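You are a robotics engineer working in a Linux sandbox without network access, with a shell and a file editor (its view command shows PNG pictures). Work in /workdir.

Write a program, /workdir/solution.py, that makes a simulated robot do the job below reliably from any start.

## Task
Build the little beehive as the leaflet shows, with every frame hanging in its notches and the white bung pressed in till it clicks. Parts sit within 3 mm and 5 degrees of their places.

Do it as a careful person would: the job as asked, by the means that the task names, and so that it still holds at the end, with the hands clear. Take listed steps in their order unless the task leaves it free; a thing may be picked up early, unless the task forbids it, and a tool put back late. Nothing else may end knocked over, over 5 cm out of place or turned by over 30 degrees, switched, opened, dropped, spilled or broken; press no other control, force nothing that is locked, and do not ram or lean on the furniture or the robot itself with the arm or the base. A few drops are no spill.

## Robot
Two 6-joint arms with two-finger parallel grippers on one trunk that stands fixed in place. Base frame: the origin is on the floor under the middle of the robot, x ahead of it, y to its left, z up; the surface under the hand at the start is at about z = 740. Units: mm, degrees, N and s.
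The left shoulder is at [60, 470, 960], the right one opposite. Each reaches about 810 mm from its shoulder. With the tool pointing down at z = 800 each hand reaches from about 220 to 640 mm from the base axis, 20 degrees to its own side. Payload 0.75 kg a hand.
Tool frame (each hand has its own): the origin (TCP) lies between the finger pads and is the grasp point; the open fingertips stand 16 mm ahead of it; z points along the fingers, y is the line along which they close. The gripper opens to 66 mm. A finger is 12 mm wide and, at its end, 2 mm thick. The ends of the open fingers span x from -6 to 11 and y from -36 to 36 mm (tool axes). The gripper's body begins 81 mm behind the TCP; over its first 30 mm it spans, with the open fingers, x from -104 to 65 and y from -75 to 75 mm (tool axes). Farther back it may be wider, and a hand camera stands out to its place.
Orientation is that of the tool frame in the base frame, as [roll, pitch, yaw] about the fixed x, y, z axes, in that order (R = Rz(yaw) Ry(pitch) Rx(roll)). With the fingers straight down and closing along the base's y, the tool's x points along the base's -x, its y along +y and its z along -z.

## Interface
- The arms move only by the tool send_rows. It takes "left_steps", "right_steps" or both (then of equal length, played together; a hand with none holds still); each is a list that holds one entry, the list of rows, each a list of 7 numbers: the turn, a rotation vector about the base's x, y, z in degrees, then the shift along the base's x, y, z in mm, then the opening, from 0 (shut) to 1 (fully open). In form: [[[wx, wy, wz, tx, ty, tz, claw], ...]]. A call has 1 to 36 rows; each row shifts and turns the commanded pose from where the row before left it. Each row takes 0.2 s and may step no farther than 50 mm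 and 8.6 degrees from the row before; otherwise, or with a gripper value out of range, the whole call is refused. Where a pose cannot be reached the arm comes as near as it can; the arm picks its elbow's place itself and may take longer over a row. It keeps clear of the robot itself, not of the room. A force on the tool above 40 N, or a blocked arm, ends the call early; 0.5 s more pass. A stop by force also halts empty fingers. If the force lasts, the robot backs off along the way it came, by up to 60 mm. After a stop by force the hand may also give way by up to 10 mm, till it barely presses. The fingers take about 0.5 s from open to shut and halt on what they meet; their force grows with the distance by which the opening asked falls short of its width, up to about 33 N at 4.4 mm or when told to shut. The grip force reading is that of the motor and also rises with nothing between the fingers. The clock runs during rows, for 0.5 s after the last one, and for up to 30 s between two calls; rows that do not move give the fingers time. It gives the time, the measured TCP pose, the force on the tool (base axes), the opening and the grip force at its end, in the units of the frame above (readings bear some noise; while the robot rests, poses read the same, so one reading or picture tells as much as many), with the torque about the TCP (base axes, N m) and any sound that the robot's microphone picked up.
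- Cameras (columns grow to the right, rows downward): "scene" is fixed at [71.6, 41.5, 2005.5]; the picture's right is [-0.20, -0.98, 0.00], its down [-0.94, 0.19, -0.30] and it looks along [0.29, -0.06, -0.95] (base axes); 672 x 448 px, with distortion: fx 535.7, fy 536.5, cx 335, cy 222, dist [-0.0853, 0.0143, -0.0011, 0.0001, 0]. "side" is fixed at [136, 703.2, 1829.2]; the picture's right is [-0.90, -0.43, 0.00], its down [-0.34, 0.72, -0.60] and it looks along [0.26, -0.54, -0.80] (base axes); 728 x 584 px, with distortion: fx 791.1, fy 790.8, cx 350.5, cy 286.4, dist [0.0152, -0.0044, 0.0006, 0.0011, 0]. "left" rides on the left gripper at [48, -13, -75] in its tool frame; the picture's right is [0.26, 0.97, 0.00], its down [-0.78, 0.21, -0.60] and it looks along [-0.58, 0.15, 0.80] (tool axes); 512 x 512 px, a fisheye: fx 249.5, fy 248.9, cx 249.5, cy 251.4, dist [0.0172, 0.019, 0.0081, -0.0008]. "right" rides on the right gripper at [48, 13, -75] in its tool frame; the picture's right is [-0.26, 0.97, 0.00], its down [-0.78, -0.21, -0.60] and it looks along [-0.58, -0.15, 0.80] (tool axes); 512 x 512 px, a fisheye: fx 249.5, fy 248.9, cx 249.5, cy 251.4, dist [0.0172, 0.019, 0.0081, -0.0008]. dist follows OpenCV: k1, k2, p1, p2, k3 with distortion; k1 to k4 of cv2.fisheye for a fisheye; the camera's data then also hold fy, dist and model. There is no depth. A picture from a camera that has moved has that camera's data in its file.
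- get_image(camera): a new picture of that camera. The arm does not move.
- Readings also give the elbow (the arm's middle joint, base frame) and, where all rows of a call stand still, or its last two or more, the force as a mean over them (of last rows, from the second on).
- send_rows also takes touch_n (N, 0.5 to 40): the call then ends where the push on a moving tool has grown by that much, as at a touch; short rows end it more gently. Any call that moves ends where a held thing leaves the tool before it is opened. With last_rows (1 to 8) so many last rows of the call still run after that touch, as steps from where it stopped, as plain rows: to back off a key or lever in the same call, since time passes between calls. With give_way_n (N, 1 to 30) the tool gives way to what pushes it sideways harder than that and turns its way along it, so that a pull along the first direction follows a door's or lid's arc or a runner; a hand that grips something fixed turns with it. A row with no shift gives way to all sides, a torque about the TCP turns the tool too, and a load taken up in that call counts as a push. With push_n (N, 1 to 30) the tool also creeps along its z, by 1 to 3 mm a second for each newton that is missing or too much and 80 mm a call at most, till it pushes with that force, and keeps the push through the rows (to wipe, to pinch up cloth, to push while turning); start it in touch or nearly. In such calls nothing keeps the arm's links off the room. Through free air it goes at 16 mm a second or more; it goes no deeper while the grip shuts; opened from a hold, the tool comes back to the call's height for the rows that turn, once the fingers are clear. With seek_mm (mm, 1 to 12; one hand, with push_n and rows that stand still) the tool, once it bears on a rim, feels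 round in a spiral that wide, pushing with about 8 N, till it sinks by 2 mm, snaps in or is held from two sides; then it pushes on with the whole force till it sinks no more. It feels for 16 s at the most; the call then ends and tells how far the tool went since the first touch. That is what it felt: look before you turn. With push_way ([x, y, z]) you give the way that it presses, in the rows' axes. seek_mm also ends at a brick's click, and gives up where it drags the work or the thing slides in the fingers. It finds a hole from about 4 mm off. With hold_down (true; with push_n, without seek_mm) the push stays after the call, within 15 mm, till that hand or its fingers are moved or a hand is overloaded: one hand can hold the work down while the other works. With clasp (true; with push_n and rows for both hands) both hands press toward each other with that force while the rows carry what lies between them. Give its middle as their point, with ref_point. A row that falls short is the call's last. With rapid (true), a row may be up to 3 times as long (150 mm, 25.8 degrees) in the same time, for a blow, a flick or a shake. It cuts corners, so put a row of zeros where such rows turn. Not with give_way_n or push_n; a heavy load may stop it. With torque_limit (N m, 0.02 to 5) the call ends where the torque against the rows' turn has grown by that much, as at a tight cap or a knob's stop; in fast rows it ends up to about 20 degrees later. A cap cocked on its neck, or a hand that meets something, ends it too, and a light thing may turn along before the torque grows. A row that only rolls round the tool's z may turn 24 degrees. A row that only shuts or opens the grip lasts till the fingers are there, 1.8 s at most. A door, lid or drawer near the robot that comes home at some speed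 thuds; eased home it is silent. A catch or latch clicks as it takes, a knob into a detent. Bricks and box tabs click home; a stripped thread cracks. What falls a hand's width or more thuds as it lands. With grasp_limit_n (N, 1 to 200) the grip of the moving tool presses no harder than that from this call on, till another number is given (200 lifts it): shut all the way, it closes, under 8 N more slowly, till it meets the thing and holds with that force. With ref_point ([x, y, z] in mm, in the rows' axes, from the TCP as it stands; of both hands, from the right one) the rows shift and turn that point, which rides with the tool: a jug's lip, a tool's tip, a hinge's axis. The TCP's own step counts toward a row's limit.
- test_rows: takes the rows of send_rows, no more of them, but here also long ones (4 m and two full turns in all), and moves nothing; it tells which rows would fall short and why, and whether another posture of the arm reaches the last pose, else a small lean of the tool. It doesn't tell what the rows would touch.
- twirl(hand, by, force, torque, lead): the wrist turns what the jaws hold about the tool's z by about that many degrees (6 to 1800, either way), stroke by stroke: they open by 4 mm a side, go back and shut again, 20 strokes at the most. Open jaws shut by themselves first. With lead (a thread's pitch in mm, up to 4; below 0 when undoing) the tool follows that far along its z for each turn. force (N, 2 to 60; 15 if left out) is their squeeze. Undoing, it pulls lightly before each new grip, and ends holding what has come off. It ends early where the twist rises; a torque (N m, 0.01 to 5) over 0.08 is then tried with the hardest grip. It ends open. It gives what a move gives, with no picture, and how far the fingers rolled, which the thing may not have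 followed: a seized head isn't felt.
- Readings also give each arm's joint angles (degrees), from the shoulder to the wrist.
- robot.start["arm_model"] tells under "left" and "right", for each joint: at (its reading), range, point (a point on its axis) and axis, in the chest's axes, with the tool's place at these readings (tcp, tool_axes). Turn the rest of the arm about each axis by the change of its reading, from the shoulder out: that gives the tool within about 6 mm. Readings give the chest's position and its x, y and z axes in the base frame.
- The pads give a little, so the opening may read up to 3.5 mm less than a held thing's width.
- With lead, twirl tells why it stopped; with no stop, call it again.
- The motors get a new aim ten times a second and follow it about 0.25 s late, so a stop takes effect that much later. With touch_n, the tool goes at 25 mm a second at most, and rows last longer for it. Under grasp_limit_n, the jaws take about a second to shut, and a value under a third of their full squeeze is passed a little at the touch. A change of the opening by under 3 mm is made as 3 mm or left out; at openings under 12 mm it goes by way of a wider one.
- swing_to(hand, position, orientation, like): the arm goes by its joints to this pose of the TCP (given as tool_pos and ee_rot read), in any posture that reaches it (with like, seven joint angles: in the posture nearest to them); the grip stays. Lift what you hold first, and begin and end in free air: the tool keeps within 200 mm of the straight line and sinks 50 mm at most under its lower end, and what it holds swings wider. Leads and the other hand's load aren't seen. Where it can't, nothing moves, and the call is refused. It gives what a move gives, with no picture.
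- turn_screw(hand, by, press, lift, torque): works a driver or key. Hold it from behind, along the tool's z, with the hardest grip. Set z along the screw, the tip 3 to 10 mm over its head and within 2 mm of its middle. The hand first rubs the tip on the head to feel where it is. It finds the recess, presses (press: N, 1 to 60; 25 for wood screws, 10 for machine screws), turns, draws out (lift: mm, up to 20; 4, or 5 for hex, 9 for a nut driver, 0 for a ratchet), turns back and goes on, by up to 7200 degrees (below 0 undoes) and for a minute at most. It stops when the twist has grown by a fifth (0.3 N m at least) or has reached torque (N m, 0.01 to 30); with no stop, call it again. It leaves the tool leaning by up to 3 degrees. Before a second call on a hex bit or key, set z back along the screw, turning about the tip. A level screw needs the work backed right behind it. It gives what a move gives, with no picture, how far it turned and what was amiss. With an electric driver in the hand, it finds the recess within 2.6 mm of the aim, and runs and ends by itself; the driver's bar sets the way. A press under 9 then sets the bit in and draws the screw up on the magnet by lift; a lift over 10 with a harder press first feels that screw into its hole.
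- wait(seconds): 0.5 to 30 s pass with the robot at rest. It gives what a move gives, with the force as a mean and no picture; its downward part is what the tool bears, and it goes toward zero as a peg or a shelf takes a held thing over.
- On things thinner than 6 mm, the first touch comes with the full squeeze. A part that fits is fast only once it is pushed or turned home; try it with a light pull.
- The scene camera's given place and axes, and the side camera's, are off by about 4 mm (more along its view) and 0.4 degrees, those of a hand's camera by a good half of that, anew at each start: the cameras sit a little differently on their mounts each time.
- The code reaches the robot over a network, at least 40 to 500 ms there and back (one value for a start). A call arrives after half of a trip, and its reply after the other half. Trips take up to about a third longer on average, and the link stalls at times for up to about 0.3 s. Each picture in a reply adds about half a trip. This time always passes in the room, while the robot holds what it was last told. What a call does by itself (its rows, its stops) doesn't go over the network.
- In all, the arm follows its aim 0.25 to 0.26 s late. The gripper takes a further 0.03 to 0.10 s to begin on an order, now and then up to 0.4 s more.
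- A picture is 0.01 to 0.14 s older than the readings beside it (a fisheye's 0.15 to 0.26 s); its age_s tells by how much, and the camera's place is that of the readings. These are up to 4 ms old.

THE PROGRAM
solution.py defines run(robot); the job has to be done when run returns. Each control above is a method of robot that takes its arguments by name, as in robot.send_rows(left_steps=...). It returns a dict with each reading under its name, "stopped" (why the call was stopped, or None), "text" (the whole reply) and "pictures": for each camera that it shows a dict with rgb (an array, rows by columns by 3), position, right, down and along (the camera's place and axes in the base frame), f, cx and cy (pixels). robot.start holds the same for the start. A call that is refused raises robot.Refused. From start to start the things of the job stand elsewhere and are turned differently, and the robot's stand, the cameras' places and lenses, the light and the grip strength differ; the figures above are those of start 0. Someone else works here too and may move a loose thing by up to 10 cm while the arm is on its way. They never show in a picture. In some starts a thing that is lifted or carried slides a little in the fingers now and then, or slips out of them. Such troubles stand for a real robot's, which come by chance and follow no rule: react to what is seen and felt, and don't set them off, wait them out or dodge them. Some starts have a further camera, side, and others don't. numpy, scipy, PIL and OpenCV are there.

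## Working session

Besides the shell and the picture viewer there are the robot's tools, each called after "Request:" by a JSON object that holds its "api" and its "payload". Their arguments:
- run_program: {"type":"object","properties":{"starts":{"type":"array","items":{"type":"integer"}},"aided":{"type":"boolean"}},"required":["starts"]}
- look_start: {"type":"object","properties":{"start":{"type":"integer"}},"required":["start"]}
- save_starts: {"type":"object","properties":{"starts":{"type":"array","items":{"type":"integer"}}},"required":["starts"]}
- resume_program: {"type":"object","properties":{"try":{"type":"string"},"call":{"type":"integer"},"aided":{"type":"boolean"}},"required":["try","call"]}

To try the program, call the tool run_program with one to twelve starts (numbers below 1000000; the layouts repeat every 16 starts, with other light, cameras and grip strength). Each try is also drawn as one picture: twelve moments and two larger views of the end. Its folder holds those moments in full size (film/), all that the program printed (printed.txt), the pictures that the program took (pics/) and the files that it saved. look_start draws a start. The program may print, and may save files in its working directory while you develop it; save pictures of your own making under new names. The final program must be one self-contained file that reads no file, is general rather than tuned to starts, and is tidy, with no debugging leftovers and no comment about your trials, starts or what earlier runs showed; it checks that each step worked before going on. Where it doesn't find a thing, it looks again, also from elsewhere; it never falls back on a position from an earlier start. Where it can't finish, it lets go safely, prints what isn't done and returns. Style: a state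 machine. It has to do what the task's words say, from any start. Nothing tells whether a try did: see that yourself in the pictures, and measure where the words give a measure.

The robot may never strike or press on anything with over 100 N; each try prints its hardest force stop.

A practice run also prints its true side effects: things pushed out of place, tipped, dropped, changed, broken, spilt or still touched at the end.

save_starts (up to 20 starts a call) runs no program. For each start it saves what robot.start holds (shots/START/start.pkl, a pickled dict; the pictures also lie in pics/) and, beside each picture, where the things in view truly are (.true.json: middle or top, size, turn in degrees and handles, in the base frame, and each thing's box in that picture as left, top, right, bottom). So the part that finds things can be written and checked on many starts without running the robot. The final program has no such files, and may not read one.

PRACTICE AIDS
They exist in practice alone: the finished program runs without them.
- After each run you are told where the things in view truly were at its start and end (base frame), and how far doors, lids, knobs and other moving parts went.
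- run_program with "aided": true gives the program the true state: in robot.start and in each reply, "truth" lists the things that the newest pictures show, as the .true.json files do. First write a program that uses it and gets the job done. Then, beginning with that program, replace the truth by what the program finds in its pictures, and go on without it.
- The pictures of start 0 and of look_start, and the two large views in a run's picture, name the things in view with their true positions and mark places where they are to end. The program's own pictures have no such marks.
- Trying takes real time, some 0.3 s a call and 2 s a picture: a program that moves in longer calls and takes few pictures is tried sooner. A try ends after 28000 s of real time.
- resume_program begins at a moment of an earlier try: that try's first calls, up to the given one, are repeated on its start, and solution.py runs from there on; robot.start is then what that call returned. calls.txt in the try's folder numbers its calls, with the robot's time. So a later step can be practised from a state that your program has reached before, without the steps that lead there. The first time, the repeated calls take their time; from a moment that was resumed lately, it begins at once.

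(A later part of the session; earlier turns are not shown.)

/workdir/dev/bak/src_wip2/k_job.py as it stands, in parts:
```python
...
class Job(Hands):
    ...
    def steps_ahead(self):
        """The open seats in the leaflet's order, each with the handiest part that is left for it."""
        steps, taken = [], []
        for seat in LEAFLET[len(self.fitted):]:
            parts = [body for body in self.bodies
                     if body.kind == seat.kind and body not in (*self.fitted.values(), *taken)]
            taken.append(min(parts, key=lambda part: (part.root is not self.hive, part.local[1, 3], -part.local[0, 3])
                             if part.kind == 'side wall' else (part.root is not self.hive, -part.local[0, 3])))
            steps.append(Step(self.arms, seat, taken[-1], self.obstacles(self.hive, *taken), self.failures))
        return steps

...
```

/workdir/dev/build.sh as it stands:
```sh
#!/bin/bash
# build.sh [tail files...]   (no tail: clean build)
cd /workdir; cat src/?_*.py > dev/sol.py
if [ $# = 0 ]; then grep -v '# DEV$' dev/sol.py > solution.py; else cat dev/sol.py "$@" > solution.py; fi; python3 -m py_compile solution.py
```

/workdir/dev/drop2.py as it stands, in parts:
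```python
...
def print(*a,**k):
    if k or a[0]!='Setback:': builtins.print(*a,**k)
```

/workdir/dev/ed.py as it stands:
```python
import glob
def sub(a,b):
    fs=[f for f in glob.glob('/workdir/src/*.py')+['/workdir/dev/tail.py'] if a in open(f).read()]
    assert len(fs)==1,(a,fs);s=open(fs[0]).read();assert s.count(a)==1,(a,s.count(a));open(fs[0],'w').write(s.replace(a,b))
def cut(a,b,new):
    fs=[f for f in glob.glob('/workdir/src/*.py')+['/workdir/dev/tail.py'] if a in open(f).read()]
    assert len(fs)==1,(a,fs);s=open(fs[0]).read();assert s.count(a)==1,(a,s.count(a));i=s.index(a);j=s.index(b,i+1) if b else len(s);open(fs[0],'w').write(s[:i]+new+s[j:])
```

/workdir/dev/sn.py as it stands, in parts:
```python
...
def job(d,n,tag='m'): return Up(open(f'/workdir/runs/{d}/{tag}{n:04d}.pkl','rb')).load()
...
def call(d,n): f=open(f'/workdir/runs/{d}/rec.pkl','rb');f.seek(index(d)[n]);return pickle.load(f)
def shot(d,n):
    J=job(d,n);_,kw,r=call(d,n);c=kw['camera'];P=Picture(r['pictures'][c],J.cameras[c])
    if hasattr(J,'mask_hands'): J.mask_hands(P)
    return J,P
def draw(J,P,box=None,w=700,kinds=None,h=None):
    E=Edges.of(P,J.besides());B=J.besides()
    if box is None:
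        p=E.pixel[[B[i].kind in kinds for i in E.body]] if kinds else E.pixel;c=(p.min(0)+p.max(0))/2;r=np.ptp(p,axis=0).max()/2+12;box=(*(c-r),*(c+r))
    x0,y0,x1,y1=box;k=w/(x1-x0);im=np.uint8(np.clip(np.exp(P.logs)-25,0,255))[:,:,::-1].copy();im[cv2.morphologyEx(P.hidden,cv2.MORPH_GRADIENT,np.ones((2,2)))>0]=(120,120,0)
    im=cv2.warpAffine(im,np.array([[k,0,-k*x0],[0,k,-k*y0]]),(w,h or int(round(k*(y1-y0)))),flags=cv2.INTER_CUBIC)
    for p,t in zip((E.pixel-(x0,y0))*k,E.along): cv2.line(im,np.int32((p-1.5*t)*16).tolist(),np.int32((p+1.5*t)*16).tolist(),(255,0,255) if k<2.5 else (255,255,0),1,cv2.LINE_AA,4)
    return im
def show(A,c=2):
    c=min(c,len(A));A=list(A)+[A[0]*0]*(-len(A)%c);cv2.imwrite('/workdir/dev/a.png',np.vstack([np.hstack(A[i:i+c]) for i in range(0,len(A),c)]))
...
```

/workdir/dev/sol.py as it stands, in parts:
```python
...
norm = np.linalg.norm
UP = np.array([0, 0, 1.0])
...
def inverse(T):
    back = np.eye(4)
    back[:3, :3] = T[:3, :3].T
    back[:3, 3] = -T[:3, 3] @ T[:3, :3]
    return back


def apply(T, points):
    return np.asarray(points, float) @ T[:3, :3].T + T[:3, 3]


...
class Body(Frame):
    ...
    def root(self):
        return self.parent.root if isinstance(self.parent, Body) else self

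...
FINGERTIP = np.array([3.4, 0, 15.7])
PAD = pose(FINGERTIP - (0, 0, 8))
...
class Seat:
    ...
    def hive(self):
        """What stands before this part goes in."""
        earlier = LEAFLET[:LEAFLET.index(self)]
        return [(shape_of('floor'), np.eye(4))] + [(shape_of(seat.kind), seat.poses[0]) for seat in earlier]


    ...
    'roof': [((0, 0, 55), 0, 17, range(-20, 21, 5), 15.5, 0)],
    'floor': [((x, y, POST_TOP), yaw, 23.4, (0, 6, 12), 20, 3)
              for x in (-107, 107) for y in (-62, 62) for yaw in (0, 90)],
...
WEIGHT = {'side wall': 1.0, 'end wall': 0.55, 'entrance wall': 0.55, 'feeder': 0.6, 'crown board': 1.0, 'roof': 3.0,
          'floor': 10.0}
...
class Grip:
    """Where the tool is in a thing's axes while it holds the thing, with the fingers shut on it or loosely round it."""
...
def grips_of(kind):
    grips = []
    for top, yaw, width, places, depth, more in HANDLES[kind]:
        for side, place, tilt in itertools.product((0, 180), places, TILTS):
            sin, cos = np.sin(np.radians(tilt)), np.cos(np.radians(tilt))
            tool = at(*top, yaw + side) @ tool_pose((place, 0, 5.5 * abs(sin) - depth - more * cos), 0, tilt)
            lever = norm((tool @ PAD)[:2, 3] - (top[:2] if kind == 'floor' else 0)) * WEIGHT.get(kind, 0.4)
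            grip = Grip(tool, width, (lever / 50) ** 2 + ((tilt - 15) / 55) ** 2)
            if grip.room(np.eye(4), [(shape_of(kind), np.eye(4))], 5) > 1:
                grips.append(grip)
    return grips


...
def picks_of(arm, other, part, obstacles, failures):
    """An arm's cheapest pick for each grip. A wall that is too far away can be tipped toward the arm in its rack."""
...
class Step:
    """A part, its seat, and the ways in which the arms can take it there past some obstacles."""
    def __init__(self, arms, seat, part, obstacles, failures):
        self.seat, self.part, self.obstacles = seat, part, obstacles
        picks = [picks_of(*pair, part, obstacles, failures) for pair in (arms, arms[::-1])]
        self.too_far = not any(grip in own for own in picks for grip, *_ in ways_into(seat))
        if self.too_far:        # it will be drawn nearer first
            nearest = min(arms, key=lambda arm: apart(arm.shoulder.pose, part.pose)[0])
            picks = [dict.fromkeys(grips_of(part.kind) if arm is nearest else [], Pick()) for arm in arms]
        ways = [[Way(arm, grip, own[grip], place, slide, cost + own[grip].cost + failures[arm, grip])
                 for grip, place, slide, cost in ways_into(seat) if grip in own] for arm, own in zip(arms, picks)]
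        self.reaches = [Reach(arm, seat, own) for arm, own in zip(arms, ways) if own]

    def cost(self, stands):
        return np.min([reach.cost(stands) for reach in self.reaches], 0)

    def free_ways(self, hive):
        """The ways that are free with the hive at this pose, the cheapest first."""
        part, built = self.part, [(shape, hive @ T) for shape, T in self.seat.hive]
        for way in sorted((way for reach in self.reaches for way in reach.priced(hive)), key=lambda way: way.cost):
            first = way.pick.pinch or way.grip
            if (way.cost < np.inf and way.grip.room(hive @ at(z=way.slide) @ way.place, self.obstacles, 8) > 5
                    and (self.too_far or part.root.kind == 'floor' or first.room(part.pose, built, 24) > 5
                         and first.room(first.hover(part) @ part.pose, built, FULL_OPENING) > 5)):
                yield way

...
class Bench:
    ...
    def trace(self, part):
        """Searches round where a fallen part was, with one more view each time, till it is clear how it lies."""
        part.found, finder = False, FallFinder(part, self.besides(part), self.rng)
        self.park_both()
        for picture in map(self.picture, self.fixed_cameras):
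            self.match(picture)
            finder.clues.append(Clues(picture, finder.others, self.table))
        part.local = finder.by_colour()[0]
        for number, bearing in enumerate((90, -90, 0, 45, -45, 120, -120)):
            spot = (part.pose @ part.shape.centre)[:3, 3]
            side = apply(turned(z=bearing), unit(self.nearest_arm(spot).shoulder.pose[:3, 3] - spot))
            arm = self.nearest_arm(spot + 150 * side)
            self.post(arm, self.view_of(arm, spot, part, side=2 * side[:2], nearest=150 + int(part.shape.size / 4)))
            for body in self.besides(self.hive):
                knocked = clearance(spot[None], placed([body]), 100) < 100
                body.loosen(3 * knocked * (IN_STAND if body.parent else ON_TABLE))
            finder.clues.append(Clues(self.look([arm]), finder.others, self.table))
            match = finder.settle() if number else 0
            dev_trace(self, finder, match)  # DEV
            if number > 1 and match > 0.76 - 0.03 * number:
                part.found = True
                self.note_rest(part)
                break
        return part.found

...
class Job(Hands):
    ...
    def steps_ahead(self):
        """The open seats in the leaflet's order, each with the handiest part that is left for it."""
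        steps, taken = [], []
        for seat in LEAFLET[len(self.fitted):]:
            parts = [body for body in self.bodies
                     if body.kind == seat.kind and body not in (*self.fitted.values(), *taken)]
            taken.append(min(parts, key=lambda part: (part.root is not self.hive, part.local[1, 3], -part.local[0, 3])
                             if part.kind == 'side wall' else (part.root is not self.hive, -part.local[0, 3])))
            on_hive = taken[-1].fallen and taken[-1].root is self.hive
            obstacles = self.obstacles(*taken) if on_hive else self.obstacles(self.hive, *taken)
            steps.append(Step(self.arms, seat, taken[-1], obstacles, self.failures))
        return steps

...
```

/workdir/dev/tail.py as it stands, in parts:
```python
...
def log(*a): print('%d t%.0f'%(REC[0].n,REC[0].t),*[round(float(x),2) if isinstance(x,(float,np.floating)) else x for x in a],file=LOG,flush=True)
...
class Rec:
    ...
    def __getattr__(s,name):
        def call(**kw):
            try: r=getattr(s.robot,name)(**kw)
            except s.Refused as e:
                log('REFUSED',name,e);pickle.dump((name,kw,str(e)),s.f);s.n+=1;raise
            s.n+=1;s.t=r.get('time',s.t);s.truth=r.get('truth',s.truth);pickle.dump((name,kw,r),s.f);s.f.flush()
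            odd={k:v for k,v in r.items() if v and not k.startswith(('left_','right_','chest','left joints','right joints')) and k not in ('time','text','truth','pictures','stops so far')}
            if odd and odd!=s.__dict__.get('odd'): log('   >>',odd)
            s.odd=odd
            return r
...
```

```bash
cd /workdir/dev; ./ev 047; ./rs 046_start9/recover0322
```

```text
## 047_start3
463 t857 TRACE excluder 0.68 [466.9 53.7 810.5] z [ 0.9 -0.3 0.1] yaw -111 tilt 83 [([465, 54, 810], -110, 83)]
465 t874 TRACE excluder 0.69 [467 53.8 810.2] z [ 0.9 -0.3 0.1] yaw -111 tilt 83 [([465, 54, 810], -110, 83)]
467 t892 TRACE excluder 0.72 [467.1 53.8 810.4] z [ 0.9 -0.3 0.1] yaw 69 tilt 83 [([465, 54, 810], -110, 83)]
645 t1282 TROUBLE the right arm stopped: stopped in row 8 (right hand): the force on the tool passed its limit at 40 N (the readings are from after th
650 t1292 TROUBLE the right arm stopped: stopped in row 10 (right hand): the force on the tool passed its limit at 40 N (the readings are from after t
655 t1300 TROUBLE the right arm stopped: stopped in row 8 (right hand): the force on the tool passed its limit at 40 N (the readings are from after th
660 t1308 TROUBLE the right arm stopped: stopped in row 6 (right hand): the force on the tool passed its limit at 40 N (the readings are from after th
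665 t1317 TROUBLE the right arm stopped: stopped in row 7 (right hand): the force on the tool passed its limit at 40 N (the readings are from after th
670 t1325 TROUBLE the right arm stopped: stopped in row 7 (right hand): the force on the tool passed its limit at 40 N (the readings are from after th
711 t1462 TROUBLE the floor is nowhere to be seen
```

Request:
{"api": "resume_program", "payload": {"try": "046_start9", "call": 322, "aided": true}}

```text
start 9: the program ran to its end; ended at 777 s after 114 calls; force stops 0; side effects: none; picture: runs/048_start9/film.png
truly, at the start (base frame, mm): hive floor middle [537.0, -11.0, 809.0], turned -123.0 degrees; notched side wall middle [575.0, 317.0, 798.0], turned -77.0 degrees; notched side wall middle [625.0, 329.0, 798.0], turned -77.0 degrees; end wall middle [540.0, 239.0, 798.0], turned -77.0 degrees; entrance wall middle [505.0, 371.0, 798.0], turned -77.0 degrees; wax frame middle [353.0, 382.0, 808.0], turned -89.0 degrees; wax frame middle [354.0, 338.0, 808.0], turned -89.0 degrees; wax frame middle [354.0, 294.0, 808.0], turned -89.0 degrees; wax frame middle [354.0, 250.0, 808.0], turned -89.0 degrees; queen excluder middle [355.0, 206.0, 802.0], turned -89.0 degrees; candy feeder middle [354.0, -105.0, 782.0], turned -14.0 degrees; entrance gate middle [330.0, 99.0, 770.0], turned -91.0 degrees; crown board middle [398.0, -336.0, 751.0], turned -96.0 degrees; hive roof middle [605.0, -332.0, 768.0], turned -86.0 degrees; feed hole bung middle [293.0, -152.0, 750.0], turned -6.0 degrees; small parts block middle [340.0, 71.0, 753.0], turned -91.0 degrees
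truly, at the end (base frame, mm): hive floor middle [582.0, -67.0, 809.0], turned -15.0 degrees; notched side wall middle [618.0, -13.0, 802.0], turned -15.0 degrees; notched side wall middle [585.0, -133.0, 802.0], turned -16.0 degrees; end wall middle [704.0, -101.0, 802.0], turned 75.0 degrees; entrance wall middle [494.0, -43.0, 802.0], turned -105.0 degrees; wax frame middle [353.0, 382.0, 808.0], turned -89.0 degrees; wax frame middle [354.0, 338.0, 808.0], turned -89.0 degrees; wax frame middle [354.0, 294.0, 808.0], turned -89.0 degrees; wax frame middle [354.0, 250.0, 808.0], turned -89.0 degrees; queen excluder middle [355.0, 206.0, 802.0], turned -89.0 degrees; candy feeder middle [354.0, -105.0, 782.0], turned -14.0 degrees; entrance gate middle [481.0, -39.0, 778.0], turned -106.0 degrees; crown board middle [398.0, -336.0, 751.0], turned -96.0 degrees; hive roof middle [605.0, -332.0, 768.0], turned -86.0 degrees; feed hole bung middle [293.0, -152.0, 750.0], turned -6.0 degrees; small parts block middle [339.0, 71.0, 753.0], turned -91.0 degrees
Not fitted: feeder, excluder, frame, frame, frame, frame, crown board, bung, roof
```

```bash
cd /workdir/dev; ./ev 048; ./rs 046_start10/recover0747
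```

```text
## 048_start9
339 t592 TRACE gate 0.69 [359.1 106.3 758.9] z [-0.5 0 0.9] yaw -90 tilt 30 [([355, 102, 758], -92, 30)]
341 t606 TRACE gate 0.76 [359.7 106.2 758.7] z [-0.5 0 0.9] yaw -91 tilt 31 [([355, 102, 758], -92, 30)]
364 t670 == pick_up gate 
377 t693 == hold_out gate 
382 t705 == take gate right grip [ -0 -16.5 56.9] tilt 40 lean 0 slide 0 cost 4.1
436 t777 CHECK gate [-0.5 0.2 0.2 1.1 -0 -0.1] T-B [0 0.4 0] tilt 1
```

Request:
{"api": "resume_program", "payload": {"try": "046_start10", "call": 747, "aided": true}}

```text
start 10: the program ran to its end; ended at 2153 s after 102 calls; force stops 0; side effects: none; picture: runs/049_start10/film.png
truly, at the start (base frame, mm): hive floor middle [565.0, 0.0, 809.0], turned -112.0 degrees; notched side wall middle [597.0, 335.0, 798.0], turned -78.0 degrees; notched side wall middle [647.0, 346.0, 798.0], turned -78.0 degrees; end wall middle [559.0, 258.0, 798.0], turned -78.0 degrees; entrance wall middle [528.0, 390.0, 798.0], turned -78.0 degrees; wax frame middle [360.0, 446.0, 808.0], turned -78.0 degrees; wax frame middle [369.0, 403.0, 808.0], turned -78.0 degrees; wax frame middle [378.0, 360.0, 808.0], turned -78.0 degrees; wax frame middle [388.0, 317.0, 808.0], turned -78.0 degrees; queen excluder middle [397.0, 274.0, 802.0], turned -78.0 degrees; candy feeder middle [363.0, -122.0, 782.0], turned 69.0 degrees; entrance gate middle [363.0, 114.0, 770.0], turned -105.0 degrees; crown board middle [401.0, -416.0, 751.0], turned 87.0 degrees; hive roof middle [586.0, -324.0, 768.0], turned -89.0 degrees; feed hole bung middle [400.0, -198.0, 750.0], turned -97.0 degrees; small parts block middle [366.0, 85.0, 753.0], turned -105.0 degrees
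truly, at the end (base frame, mm): hive floor middle [492.0, 24.0, 809.0], turned -114.0 degrees; notched side wall middle [541.0, -19.0, 802.0], turned -114.0 degrees; notched side wall middle [427.0, 32.0, 802.0], turned -114.0 degrees; end wall middle [440.0, -92.0, 802.0], turned -24.0 degrees; entrance wall middle [529.0, 107.0, 802.0], turned 156.0 degrees; wax frame middle [360.0, 446.0, 808.0], turned -78.0 degrees; wax frame middle [369.0, 403.0, 808.0], turned -78.0 degrees; wax frame middle [378.0, 360.0, 808.0], turned -78.0 degrees; wax frame middle [388.0, 317.0, 808.0], turned -78.0 degrees; queen excluder middle [494.0, 19.0, 790.0], turned 143.0 degrees; candy feeder middle [452.0, -65.0, 794.0], turned 66.0 degrees; entrance gate middle [535.0, 120.0, 778.0], turned 156.0 degrees; crown board middle [401.0, -416.0, 751.0], turned 87.0 degrees; hive roof middle [587.0, -326.0, 768.0], turned -90.0 degrees; feed hole bung middle [400.0, -198.0, 750.0], turned -97.0 degrees; frame cradle middle [378.0, 360.0, 791.0], turned -78.0 degrees
Not fitted: excluder, frame, frame, frame, frame, crown board, bung, roof
```

```bash
cd /workdir/dev; ./ev 049
```

```text
## 049_start10
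748 t1588 >> {'hardest press of base, trunk or arm so far': '35 N'}
755 t1612 >> {'hardest press of base, trunk or arm so far': '35 N'}
757 t1619 >> {'hardest press of base, trunk or arm so far': '35 N'}
762 t1638 >> {'hardest press of base, trunk or arm so far': '35 N'}
764 t1644 >> {'hardest press of base, trunk or arm so far': '35 N'}
765 t1644 TRACE excluder 0.24 [505.1 34.6 762.7] z [0.4 0.9 0.1] yaw -174 tilt 84 [([494, 19, 790], 143, 84)]
766 t1659 >> {'hardest press of base, trunk or arm so far': '35 N'}
767 t1659 TRACE excluder 0.11 [502.6 36.5 761.9] z [0.3 0.9 0.1] yaw -171 tilt 84 [([494, 19, 790], 143, 84)]
768 t1678 >> {'hardest press of base, trunk or arm so far': '35 N'}
769 t1678 TRACE excluder 0.15 [500.8 33.1 765.7] z [0.4 0.8 0.4] yaw -108 tilt 69 [([494, 19, 790], 143, 84)]
770 t1700 >> {'hardest press of base, trunk or arm so far': '35 N'}
771 t1700 TRACE excluder 0.14 [500.9 33.1 765.7] z [0.4 0.8 0.4] yaw -108 tilt 69 [([494, 19, 790], 143, 84)]
772 t1730 >> {'hardest press of base, trunk or arm so far': '35 N'}
773 t1730 TRACE excluder 0.21 [499.1 31 757.7] z [0.5 0.9 0.2] yaw -82 tilt 77 [([494, 19, 790], 143, 84)]
774 t1763 >> {'hardest press of base, trunk or arm so far': '35 N'}
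775 t1763 TRACE excluder 0.16 [496.2 31.5 757.2] z [0.4 0.9 0.2] yaw -79 tilt 79 [([494, 19, 790], 143, 84)]
776 t1800 >> {'hardest press of base, trunk or arm so far': '35 N'}
780 t1815 >> {'hardest press of base, trunk or arm so far': '35 N'}
782 t1819 >> {'hardest press of base, trunk or arm so far': '35 N'}
784 t1828 >> {'hardest press of base, trunk or arm so far': '35 N'}
787 t1834 >> {'hardest press of base, trunk or arm so far': '35 N'}
789 t1841 >> {'hardest press of base, trunk or arm so far': '35 N'}
791 t1846 >> {'hardest press of base, trunk or arm so far': '35 N'}
793 t1853 >> {'hardest press of base, trunk or arm so far': '35 N'}
795 t1858 >> {'hardest press of base, trunk or arm so far': '35 N'}
796 t1858 TROUBLE the excluder is nowhere to be seen
797 t1860 >> {'hardest press of base, trunk or arm so far': '35 N'}
807 t1890 >> {'hardest press of base, trunk or arm so far': '35 N'}
809 t1898 >> {'hardest press of base, trunk or arm so far': '35 N'}
810 t1898 TRACE excluder 0.42 [509.8 38.3 766.7] z [0.3 0.9 0.1] yaw 175 tilt 84 [([494, 19, 790], 143, 84)]
811 t1915 >> {'hardest press of base, trunk or arm so far': '35 N'}
812 t1915 TRACE excluder 0.31 [510.6 38.5 764.8] z [0.3 0.9 0.1] yaw 172 tilt 84 [([494, 19, 790], 143, 84)]
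813 t1937 >> {'hardest press of base, trunk or arm so far': '35 N'}
814 t1937 TRACE excluder 0.52 [500 31 789.7] z [-0.5 -0.9 0.1] yaw 143 tilt 84 [([494, 19, 790], 143, 84)]
815 t1966 >> {'hardest press of base, trunk or arm so far': '35 N'}
816 t1966 TRACE excluder 0.53 [499.5 31 790.2] z [-0.5 -0.9 0.1] yaw 142 tilt 84 [([494, 19, 790], 143, 84)]
817 t2000 >> {'hardest press of base, trunk or arm so far': '35 N'}
818 t2000 TRACE excluder 0.54 [499.6 30.9 790.2] z [-0.5 -0.9 0.1] yaw 143 tilt 84 [([494, 19, 790], 143, 84)]
819 t2035 >> {'hardest press of base, trunk or arm so far': '35 N'}
820 t2035 TRACE excluder 0.55 [499.7 30.9 790.1] z [-0.5 -0.9 0.1] yaw 143 tilt 84 [([494, 19, 790], 143, 84)]
821 t2072 >> {'hardest press of base, trunk or arm so far': '35 N'}
825 t2087 >> {'hardest press of base, trunk or arm so far': '35 N'}
827 t2091 >> {'hardest press of base, trunk or arm so far': '35 N'}
829 t2100 >> {'hardest press of base, trunk or arm so far': '35 N'}
832 t2106 >> {'hardest press of base, trunk or arm so far': '35 N'}
834 t2113 >> {'hardest press of base, trunk or arm so far': '35 N'}
836 t2119 >> {'hardest press of base, trunk or arm so far': '35 N'}
838 t2125 >> {'hardest press of base, trunk or arm so far': '35 N'}
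840 t2130 >> {'hardest press of base, trunk or arm so far': '35 N'}
841 t2130 TROUBLE the excluder is nowhere to be seen
842 t2132 >> {'hardest press of base, trunk or arm so far': '35 N'}
```

```bash
cd /workdir/dev; python3 - <<'E'
from ed import *
sub("            s.odd=odd","            s.odd=odd or s.__dict__.get('odd')")
E
grep -E "plan|slide miss|TROUBLE" ../runs/047_start3/log.txt | sed 's/  */ /g;s/\.[0-9]\b//g' | cut -c1-140 | awk 'NR<8||/plan/||NR>38' | head -40; sed -n '/^63[0-9] /,/^650 /p' ../runs/047_start3/log.txt | sed 's/  */ /g' | cut -c1-160 | head -24
```

```text
468 t892 plan 4 [ 443 0 -115] exc->(444,-20,-123)
480 t955 slide miss [-11 6 3] grip [-0 -0 0 -0 0 -1] w 23 F [-5 9 -4] agree 0.82
482 t958 slide miss [-11 6 2] grip [-0 -0 -0 -0 0 -2] w 23 F [-8 16 1] agree 0.85
484 t961 slide miss [ 9 -1 -0] grip [-0 -0 -0 0 -0 -2] w 23 F [-0 5 -6] agree 0.83
490 t968 plan 4 [ 437 -26 -123] exc->(448,-7,-116)
502 t997 slide miss [ 8 -6 -2] grip [ 0 0 -2 -0 -0 0] w 23 F [ 10 -12 -1] agree 0.78
504 t1000 slide miss [ 5 -6 -1] grip [ 0 0 -1 -0 0 1] w 23 F [ 11 -14 -1] agree 0.78
512 t1010 plan 4 [ 447 -4 -115] exc->(447,-25,-123)
535 t1058 plan 4 [ 442 -17 -120] exc->(453,2,-113)
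559 t1108 plan 4 [ 447 -0 -114] exc->(447,-21,-122)
581 t1154 plan 4 [ 445 -17 -120] exc->(446,3,-113)
604 t1193 plan 4 [ 447 4 -112] exc->(448,-15,-120)
622 t1225 plan 4 [ 448 -12 -119] exc->(439,-3,-104)
631 t1245 look right.8 lea1.0 roo.9 sid.9 sid.9 end.8 cro.9 fee.5 flo.7 blo.9 bun1.0
635 t1256 look right.8 lea.8 roo.0 sid.9 end.8 exc.7 cro.8 flo.7 blo.9 bun1.0
635 t1256 slide miss [ 0.6 3.5 -0.4] grip [ 0.7 -0.1 0.1 0.1 0.1 0.1] w 23.1 F [ 1.1 0.3 -3.7] agree 0.78
640 t1263 look right.5 lea.6 roo.9 sid.1 sid.4 end.0 cro.9 fee.1 flo.3 blo.9 bun1.0
640 t1263 == choose excluder 
642 t1270 look scene.5 lea1.0 roo.4 rac.8 sid.0 sid.1 end.0 ent.0 cra.9 fra.8 fra.8 fra.7 fra.6 exc.0 cro.9 fee.0 flo.1 blo.8 gat.0 bun1.0
642 t1270 look scene.5 lea1.0 roo.4 rac.8 sid.0 sid.1 end.0 ent.0 cra.9 fra.8 fra.8 fra.7 fra.6 exc.0 cro.9 fee.0 flo.1 blo.8 gat.0 bun1.0
644 t1279 look right.2 lea.4 roo.9 rac.4 sid.1 sid.0 end.1 cra.1 exc.0 cro.7 fee.0 flo.1 blo.9
644 t1279 BADFIND floor [0.39] [ -9.2 66.7 -71.0 0.0 0.0 15.3]
644 t1279 look right.2 lea.4 roo.9 rac.4 sid.1 sid.0 end.1 cra.1 exc.0 cro.7 fee.0 flo.1 blo.9
645 t1282 >> {'stopped': 'stopped in row 8 (right hand): the force on the tool passed its limit at 40 N (the readings are from after the stop); the commanded po
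645 t1282 TROUBLE the right arm stopped: stopped in row 8 (right hand): the force on the tool passed its limit at 40 N (the readings are from after the stop); t
645 t1282 == recover excluder 
649 t1289 == choose excluder 
650 t1292 >> {'stopped': 'stopped in row 10 (right hand): the force on the tool passed its limit at 40 N (the readings are from after the stop); the commanded p
```

```bash
cd /workdir/dev; export OMP_NUM_THREADS=1 OPENBLAS_NUM_THREADS=1
cat > sp.py <<'E'
"""sp.py run n... : pictures with overlay"""
from sn import *
A=[]
for n in sys.argv[2:]:
    J,P=shot(sys.argv[1],int(n));A.append(draw(J,P,(0,0,512,512) if P.fisheye else (130,0,578,448),w=int(os.environ.get('W',420))))
show(A,int(os.environ.get('C',3)))
E
python3 sp.py 047_start3 635 640 642; sed -n '/^622 /,/^631 /p' ../runs/047_start3/log.txt | sed 's/  */ /g' | cut -c1-160; cat > t.py <<'E'
from sn import *
d='047_start3'
for n in range(632,646):
    k,kw,r=call(d,n)
    if k!='get_image': print(n,k,list(kw)[0],len(list(kw.values())[0][0]),[(np.int32(r[h+'_tool_pos']),r[h+'_gripper_width'],np.int32(r[h+'_contact_force'])) for h in('left','right') if h in list(kw)[0]])
E
python3 t.py | sed 's/array(//g;s/, dtype=int32)//g;s/  */ /g'
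```

```text
622 t1225 look scene.7 lea1.0 roo.5 rac.8 sid.8 sid.8 ent.8 cra.9 fra.8 fra.8 fra.7 fra.5 exc.8 cro.9 flo.8 blo.9 gat.6
622 t1225 plan 4 [ 448.8 -12.8 -119.3] exc->(439,-3,-104)
622 t1225 == slide_hive excluder 
624 t1231 look right.8 lea1.0 roo.9 rac.8 sid.9 sid.9 end.8 exc.8 cro1.0 fee.5 flo.8 blo1.0 bun1.0
631 t1245 look right.8 lea1.0 roo.9 sid.9 sid.9 end.8 cro.9 fee.5 flo.7 blo.9 bun1.0
632 send_rows right_steps 1 [([334, -96, 870], 47.7, [2, 4, 0])]
633 send_rows right_steps 3 [([334, -96, 870], 23.1, [1, 1, 0])]
634 send_rows right_steps 12 [([ 352, -115, 870], 23.1, [ 1, 0, -3])]
636 send_rows right_steps 1 [([ 352, -115, 870], 23.1, [3, 4, 0])]
637 send_rows right_steps 3 [([ 352, -115, 870], 39.8, [-1, -1, -2])]
638 send_rows right_steps 10 [([ 349, -119, 896], 40.2, [ 5, 5, -11])]
639 send_rows right_steps 3 [([ 348, -120, 896], 65.9, [ 1, 2, -12])]
641 send_rows right_steps 27 [([ 386, -591, 1094], 65.9, [ 9, -2, -3])]
643 send_rows right_steps 33 [([350, -15, 895], 65.9, [ -4, -12, -8])]
645 send_rows right_steps 33 [([418, -78, 896], 65.9, [ -6, -10, -4])]
```

View /workdir/dev/a.png

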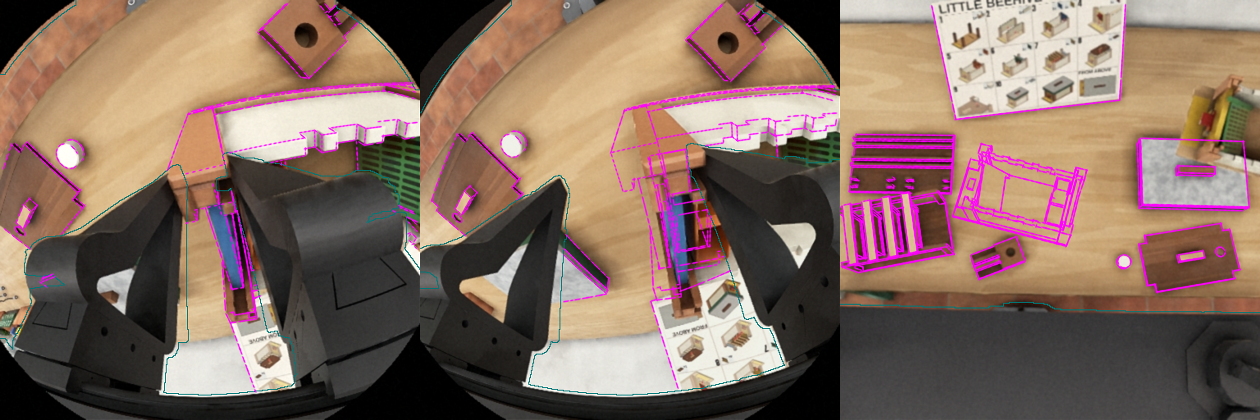

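```bash
cd /workdir/dev; export OMP_NUM_THREADS=1 OPENBLAS_NUM_THREADS=1
cat > t.py <<'E'
from sn import *
d='047_start3';A=[]
for n in (631,635,640,644):
    k,kw,r=call(d,n);im=np.uint8(r['pictures']['right']['rgb'])[150:310,190:390,::-1];A.append(cv2.resize(np.uint8(255*(im/255.)**.6),None,fx=3.2,fy=3.2,interpolation=cv2.INTER_CUBIC))
show(A,2)
J=job(d,635);a=J.arms[1];T=inverse(J.hive.pose)@a.tool.pose;print(T[:3,:3].T*10,apply(T,FINGERTIP+np.array([(-5.5,11.5,0),(5.5,11.5,0),(0,-11.5,0)])))
E
python3 t.py | sed 's/array(//g;s/, dtype=int32)//g;s/  */ /g'
```

```text
Traceback (most recent call last):
  File "/workdir/dev/t.py", line 6, in <module>
    J=job(d,635);a=J.arms[1];T=inverse(J.hive.pose)@a.tool.pose;print(T[:3,:3].T*10,apply(T,FINGERTIP+np.array([(-5.5,11.5,0),(5.5,11.5,0),(0,-11.5,0)])))
                                                                ~~~~~^^^^^^^^^^^^^^^^^^^^^^^^^^^^^^^^^^^^^^^^^^^^^^^^^^^^^^^^^^^^^^^^^^^^^^^^^^^^^^^^^^^^^
  File "/workdir/solution.py", line 2840, in print
    if k or a[0]!='Setback:': builtins.print(*a,**k)
            ^^^^^^^^^^^^^^^^
ValueError: The truth value of an array with more than one element is ambiguous. Use a.any() or a.all()
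```

View /workdir/dev/a.png

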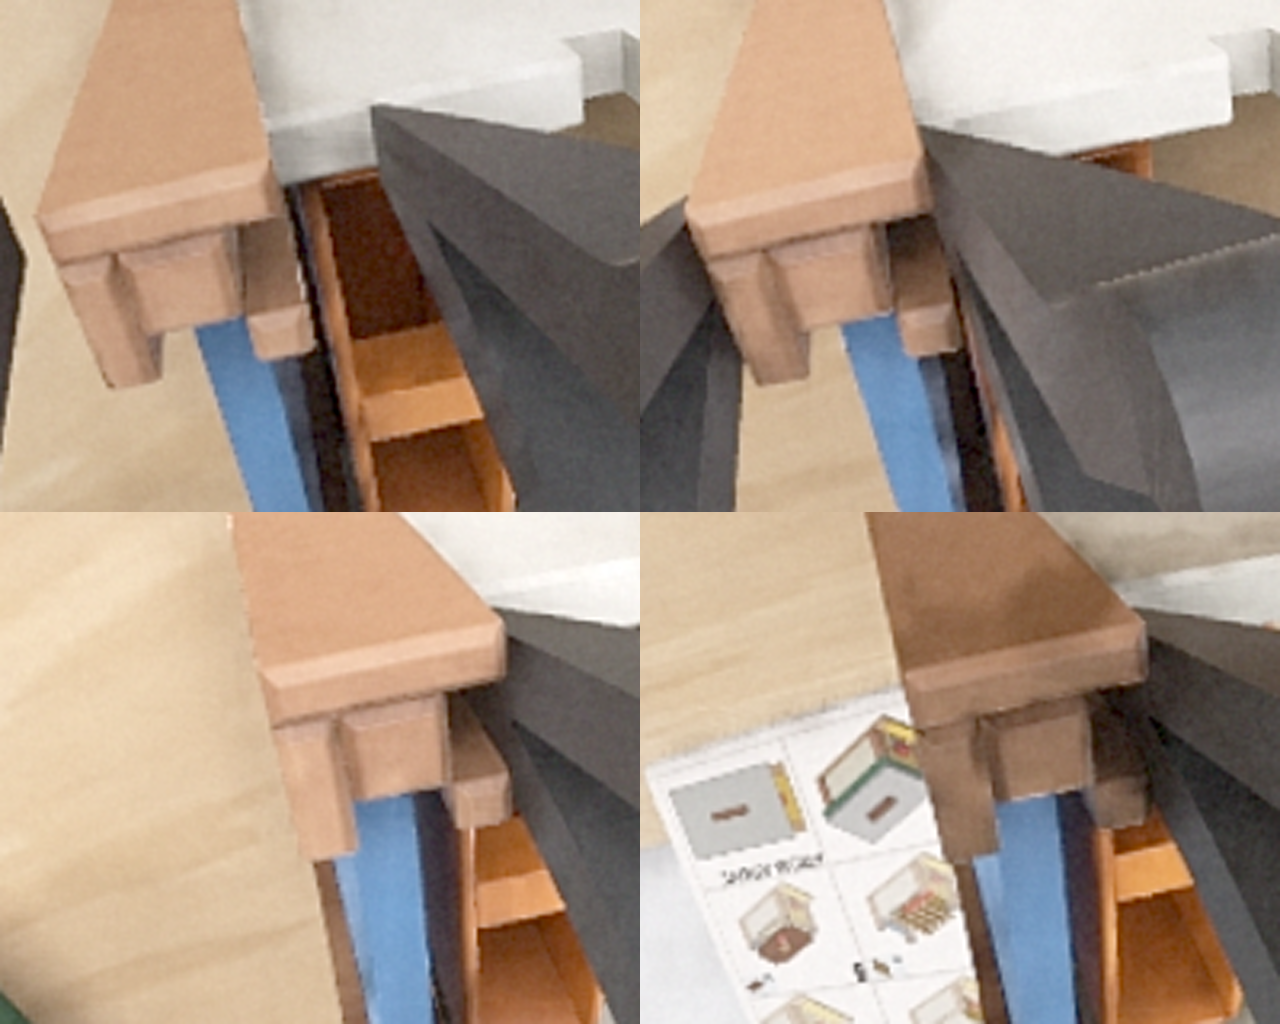

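```bash
cd /workdir/dev; export OMP_NUM_THREADS=1 OPENBLAS_NUM_THREADS=1; sed -i "s/if k or a\[0\]!='Setback:'/if k or str(a[0])!='Setback:'/" drop2.py; ./build.sh dev/tail.py
cat > t.py <<'E'
from sn import *
import glob,re
def desc(d,n):
    J=job(d,n);a=min(J.arms,key=lambda a:a.width);T=inverse(J.hive.pose)@a.tool.pose;tip=apply(T,FINGERTIP)
    if not 20<a.width<28 or tip[2]<100: return None
    c=np.sign(tip)*(107,62,0);ax=int(abs(T[0,1])>.7);dirn=-np.sign(T[ax,0])
    return ax,round(dirn*(tip-c)[ax]),round(138-tip[2]),round(np.degrees(np.arcsin(dirn*T[ax,2])))
print(desc('047_start3',635));R=[]
for f in sorted(glob.glob('/workdir/runs/04[23679]_*/log.txt')):
    d=f.split('/')[3];new=False
    for l in open(f):
        if 'slide_hive' in l: new=True
        if 'slide miss' in l and new:
            new=False
            try: r=desc(d,int(l.split()[0]))
            except Exception as e: r=None
            if r: R.append(r)
print(len(R))
for t in range(-20,70,10): print(t,sorted(r[1] for r in R if t-5<=r[3]<t+5))
E
python3 t.py | sed 's/array(//g;s/, dtype=int32)//g;s/  */ /g'
```

```text
(1, 0, 23, 0)
117
-20 []
-10 []
0 [-2, -2, -2, -2, -2, -2, -2, -1, -1, -1, -1, -1, -1, -1, -1, -1, -1, -1, -1, -1, -1, -1, -1, -1, 0, 0, 0, 0, 0, 0, 0, 0, 0, 0, 0, 0, 0, 0, 0, 0, 0, 0, 0, 0, 0, 0, 0, 0, 0, 0, 0, 0, 0, 0, 0, 0, 0, 1, 1, 1, 1, 1, 1, 1, 1, 1, 1, 1, 1, 1, 2, 2, 2, 2, 2, 2, 3, 3, 3]
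10 [-3, -2, -2, -2, -2, -1, -1, -1, -1, -1, 0, 0, 0, 0, 0, 1, 1, 1, 2, 2, 2, 2]
20 []
30 [1, 4, 4, 5, 5, 6, 6, 6, 7, 7, 7, 8, 8, 8]
40 [7, 7]
50 []
60 []
```

```bash
cd /workdir/dev; export OMP_NUM_THREADS=1 OPENBLAS_NUM_THREADS=1
for r in 046_start10 047_start3 048_start9 049_start10; do echo $r $(ls -ltr --time-style=+%H:%M ../runs/$r | awk 'NR==2{a=$6} {b=$6} END{print a,b}'); done
cat > e1.py <<'E'
from ed import *
sub('''            on_hive = taken[-1].fallen and taken[-1].root is self.hive
            obstacles = self.obstacles(*taken) if on_hive else self.obstacles(self.hive, *taken)
            steps.append(Step(self.arms, seat, taken[-1], obstacles, self.failures))
''','''            steps.append(Step(self.arms, seat, taken[-1], self.obstacles(self.hive, *taken), self.failures))
''')
sub('''        picks = [picks_of(*pair, part, obstacles, failures) for pair in (arms, arms[::-1])]
''','''        if part.fallen and part.root.kind == 'floor':
            obstacles = obstacles + self.built(part.root.pose)
        picks = [picks_of(*pair, part, obstacles, failures) for pair in (arms, arms[::-1])]
''')
sub('''    def cost(self, stands):
''','''    def built(self, hive):
        return [(shape, hive @ T) for shape, T in self.seat.hive]

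    def cost(self, stands):
''')
sub("part, built = self.part, [(shape, hive @ T) for shape, T in self.seat.hive]","part, built = self.part, self.built(hive)")
sub("match > 0.76 - 0.03 * number","match > 0.78 - 0.045 * number")
sub("23.4, (0, 6, 12), 20, 3)","23.4, (-4, 4, 8, 12), 20, 3)")
sub('''            lever = norm((tool @ PAD)[:2, 3] - (top[:2] if kind == 'floor' else 0)) * WEIGHT.get(kind, 0.4)
            grip = Grip(tool, width, (lever / 50) ** 2 + ((tilt - 15) / 55) ** 2)
''','''            lever = apply(tool, -7 * UP) - top if kind == 'floor' else (tool @ PAD)[:3, 3]
            grip = Grip(tool, width, (norm(lever[:2]) * WEIGHT.get(kind, 0.4) / 50) ** 2 + ((tilt - 15) / 55) ** 2)
''')
E
python3 e1.py; ./build.sh dev/tail.py; python3 -c "
from sn import *
for g in grips_of('floor')[:36]: print('%.0f/%.0f:%.1f'%(np.degrees(np.arcsin(g.tool[0,2])),apply(g.tool,FINGERTIP)[0]+107,g.cost),end=' ')"
```

```text
046_start10 00:00 05:58
047_start3 00:00 07:07
048_start9 00:00 06:34
049_start10 00:00 07:06
-20/-4:2.3 0/-4:0.1 10/-4:0.9 20/-4:2.9 30/-4:6.2 40/-4:10.4 50/-4:15.2 60/-4:20.0 68/-4:23.5 -20/4:9.4 0/4:2.3 10/4:0.5 20/4:0.0 30/4:0.9 40/4:2.8 50/4:5.4 60/4:8.5 68/4:10.9 -20/8:14.8 0/8:5.3 10/8:2.2 20/8:0.5 30/8:0.1 40/8:0.8 50/8:2.5 60/8:4.6 68/8:6.5 -20/12:21.5 0/12:9.6 10/12:5.2 20/12:2.2 30/12:0.6 40/12:0.2 50/12:0.8 60/12:2.1 68/12:3.3 
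```

```bash
cd /workdir; ls; ls dev dev/bak; wc -l src/*.py; cat dev/build.sh; ls runs 2>/dev/null | tail -20
```

```text
__pycache__
dev
pics
runs
shots
solution.py
src
start0
dev:
a.png
b.png
b1.py
b2.py
ba.pkl
bak
bg.py
bi.py
bu.py
build.sh
bw.py
c1.py
chaos.py
chaos2.py
ck.py
co.npy
co.py
co2.py
cq.py
d1.py
d2.py
d3.py
d4.py
dr.py
dr0.py
dr2.py
dr3.py
dr4.py
dr5.py
drop2.py
drops
drops.py
e1.py
e2.py
e3.py
e4.py
e5.py
e6.py
ed.py
ev
f1.py
f2.py
fin.py
fit0.py
fr.py
fr2.py
fr3.py
g1.py
g2.py
g3.py
g4.py
geo0.py
gl
hull.npy
jl
k1.py
k2.py
kin.py
l1.py
lat.py
lat2.py
lg
lk
log.txt
m0.png
m1.png
m2.py
mk.py
mo.png
mo.py
mod0.py
mont.py
mot0.py
mv.py
of.py
of2.py
of3.py
ov.py
p1.py
p2.py
params.json
pk.py
pl.py
plot.py
probe.py
q1.py
q2.py
r1.py
r10.py
r2.py
r3.py
r4.py
r5.py
r6.py
r7.py
r8.py
r9.py
rc.py
rec.py
resume.txt
rp.py
rs
rt.py
rw.py
sh.py
sim.py
sl.py
slice.py
sm.py
sn.py
sol.py
sp.py
st.py
st2.py
t.py
t1.py
t2.py
t3.py
t4.py
t5.py
t6.py
tab.py
tail.py
tr.py
tr2.py
v.py
w1.py
w2.py
w3.py
w4.py
w5.py
w6.py
z.py
zoom.py

dev/bak:
solution_043.py
src_043
src_wip
src_wip2
    89 src/a_base.py
   197 src/b_kit.py
   165 src/c_belief.py
   314 src/d_sight.py
   285 src/e_find.py
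   276 src/f_arm.py
   229 src/g_grips.py
   172 src/h_plan.py
   356 src/i_bench.py
   179 src/j_hands.py
   468 src/k_job.py
  2730 total
#!/bin/bash
# build.sh [tail files...]   (no tail: clean build)
cd /workdir; cat src/?_*.py > dev/sol.py
if [ $# = 0 ]; then grep -v '# DEV$' dev/sol.py > solution.py; else cat dev/sol.py "$@" > solution.py; fi; python3 -m py_compile solution.py
044_start8
045_start277
045_start278
045_start279
045_start280
045_start281
045_start282
045_start283
045_start284
045_start285
045_start286
045_start287
045_start288
046_start10
046_start3
046_start5
046_start9
047_start3
048_start9
049_start10
```

```bash
cd /workdir; diff -ru dev/bak/src_043 src -x __pycache__ | diffstat 2>/dev/null || (for f in src/?_*.py; do echo $f $(diff dev/bak/src_043/$(basename $f) $f | grep -c '^[<>]'); done)
```

```text
src/a_base.py 3
src/b_kit.py 3
src/c_belief.py 8
src/d_sight.py 2
src/e_find.py 148
src/f_arm.py 9
src/g_grips.py 107
src/h_plan.py 43
src/i_bench.py 40
src/j_hands.py 28
src/k_job.py 144
```

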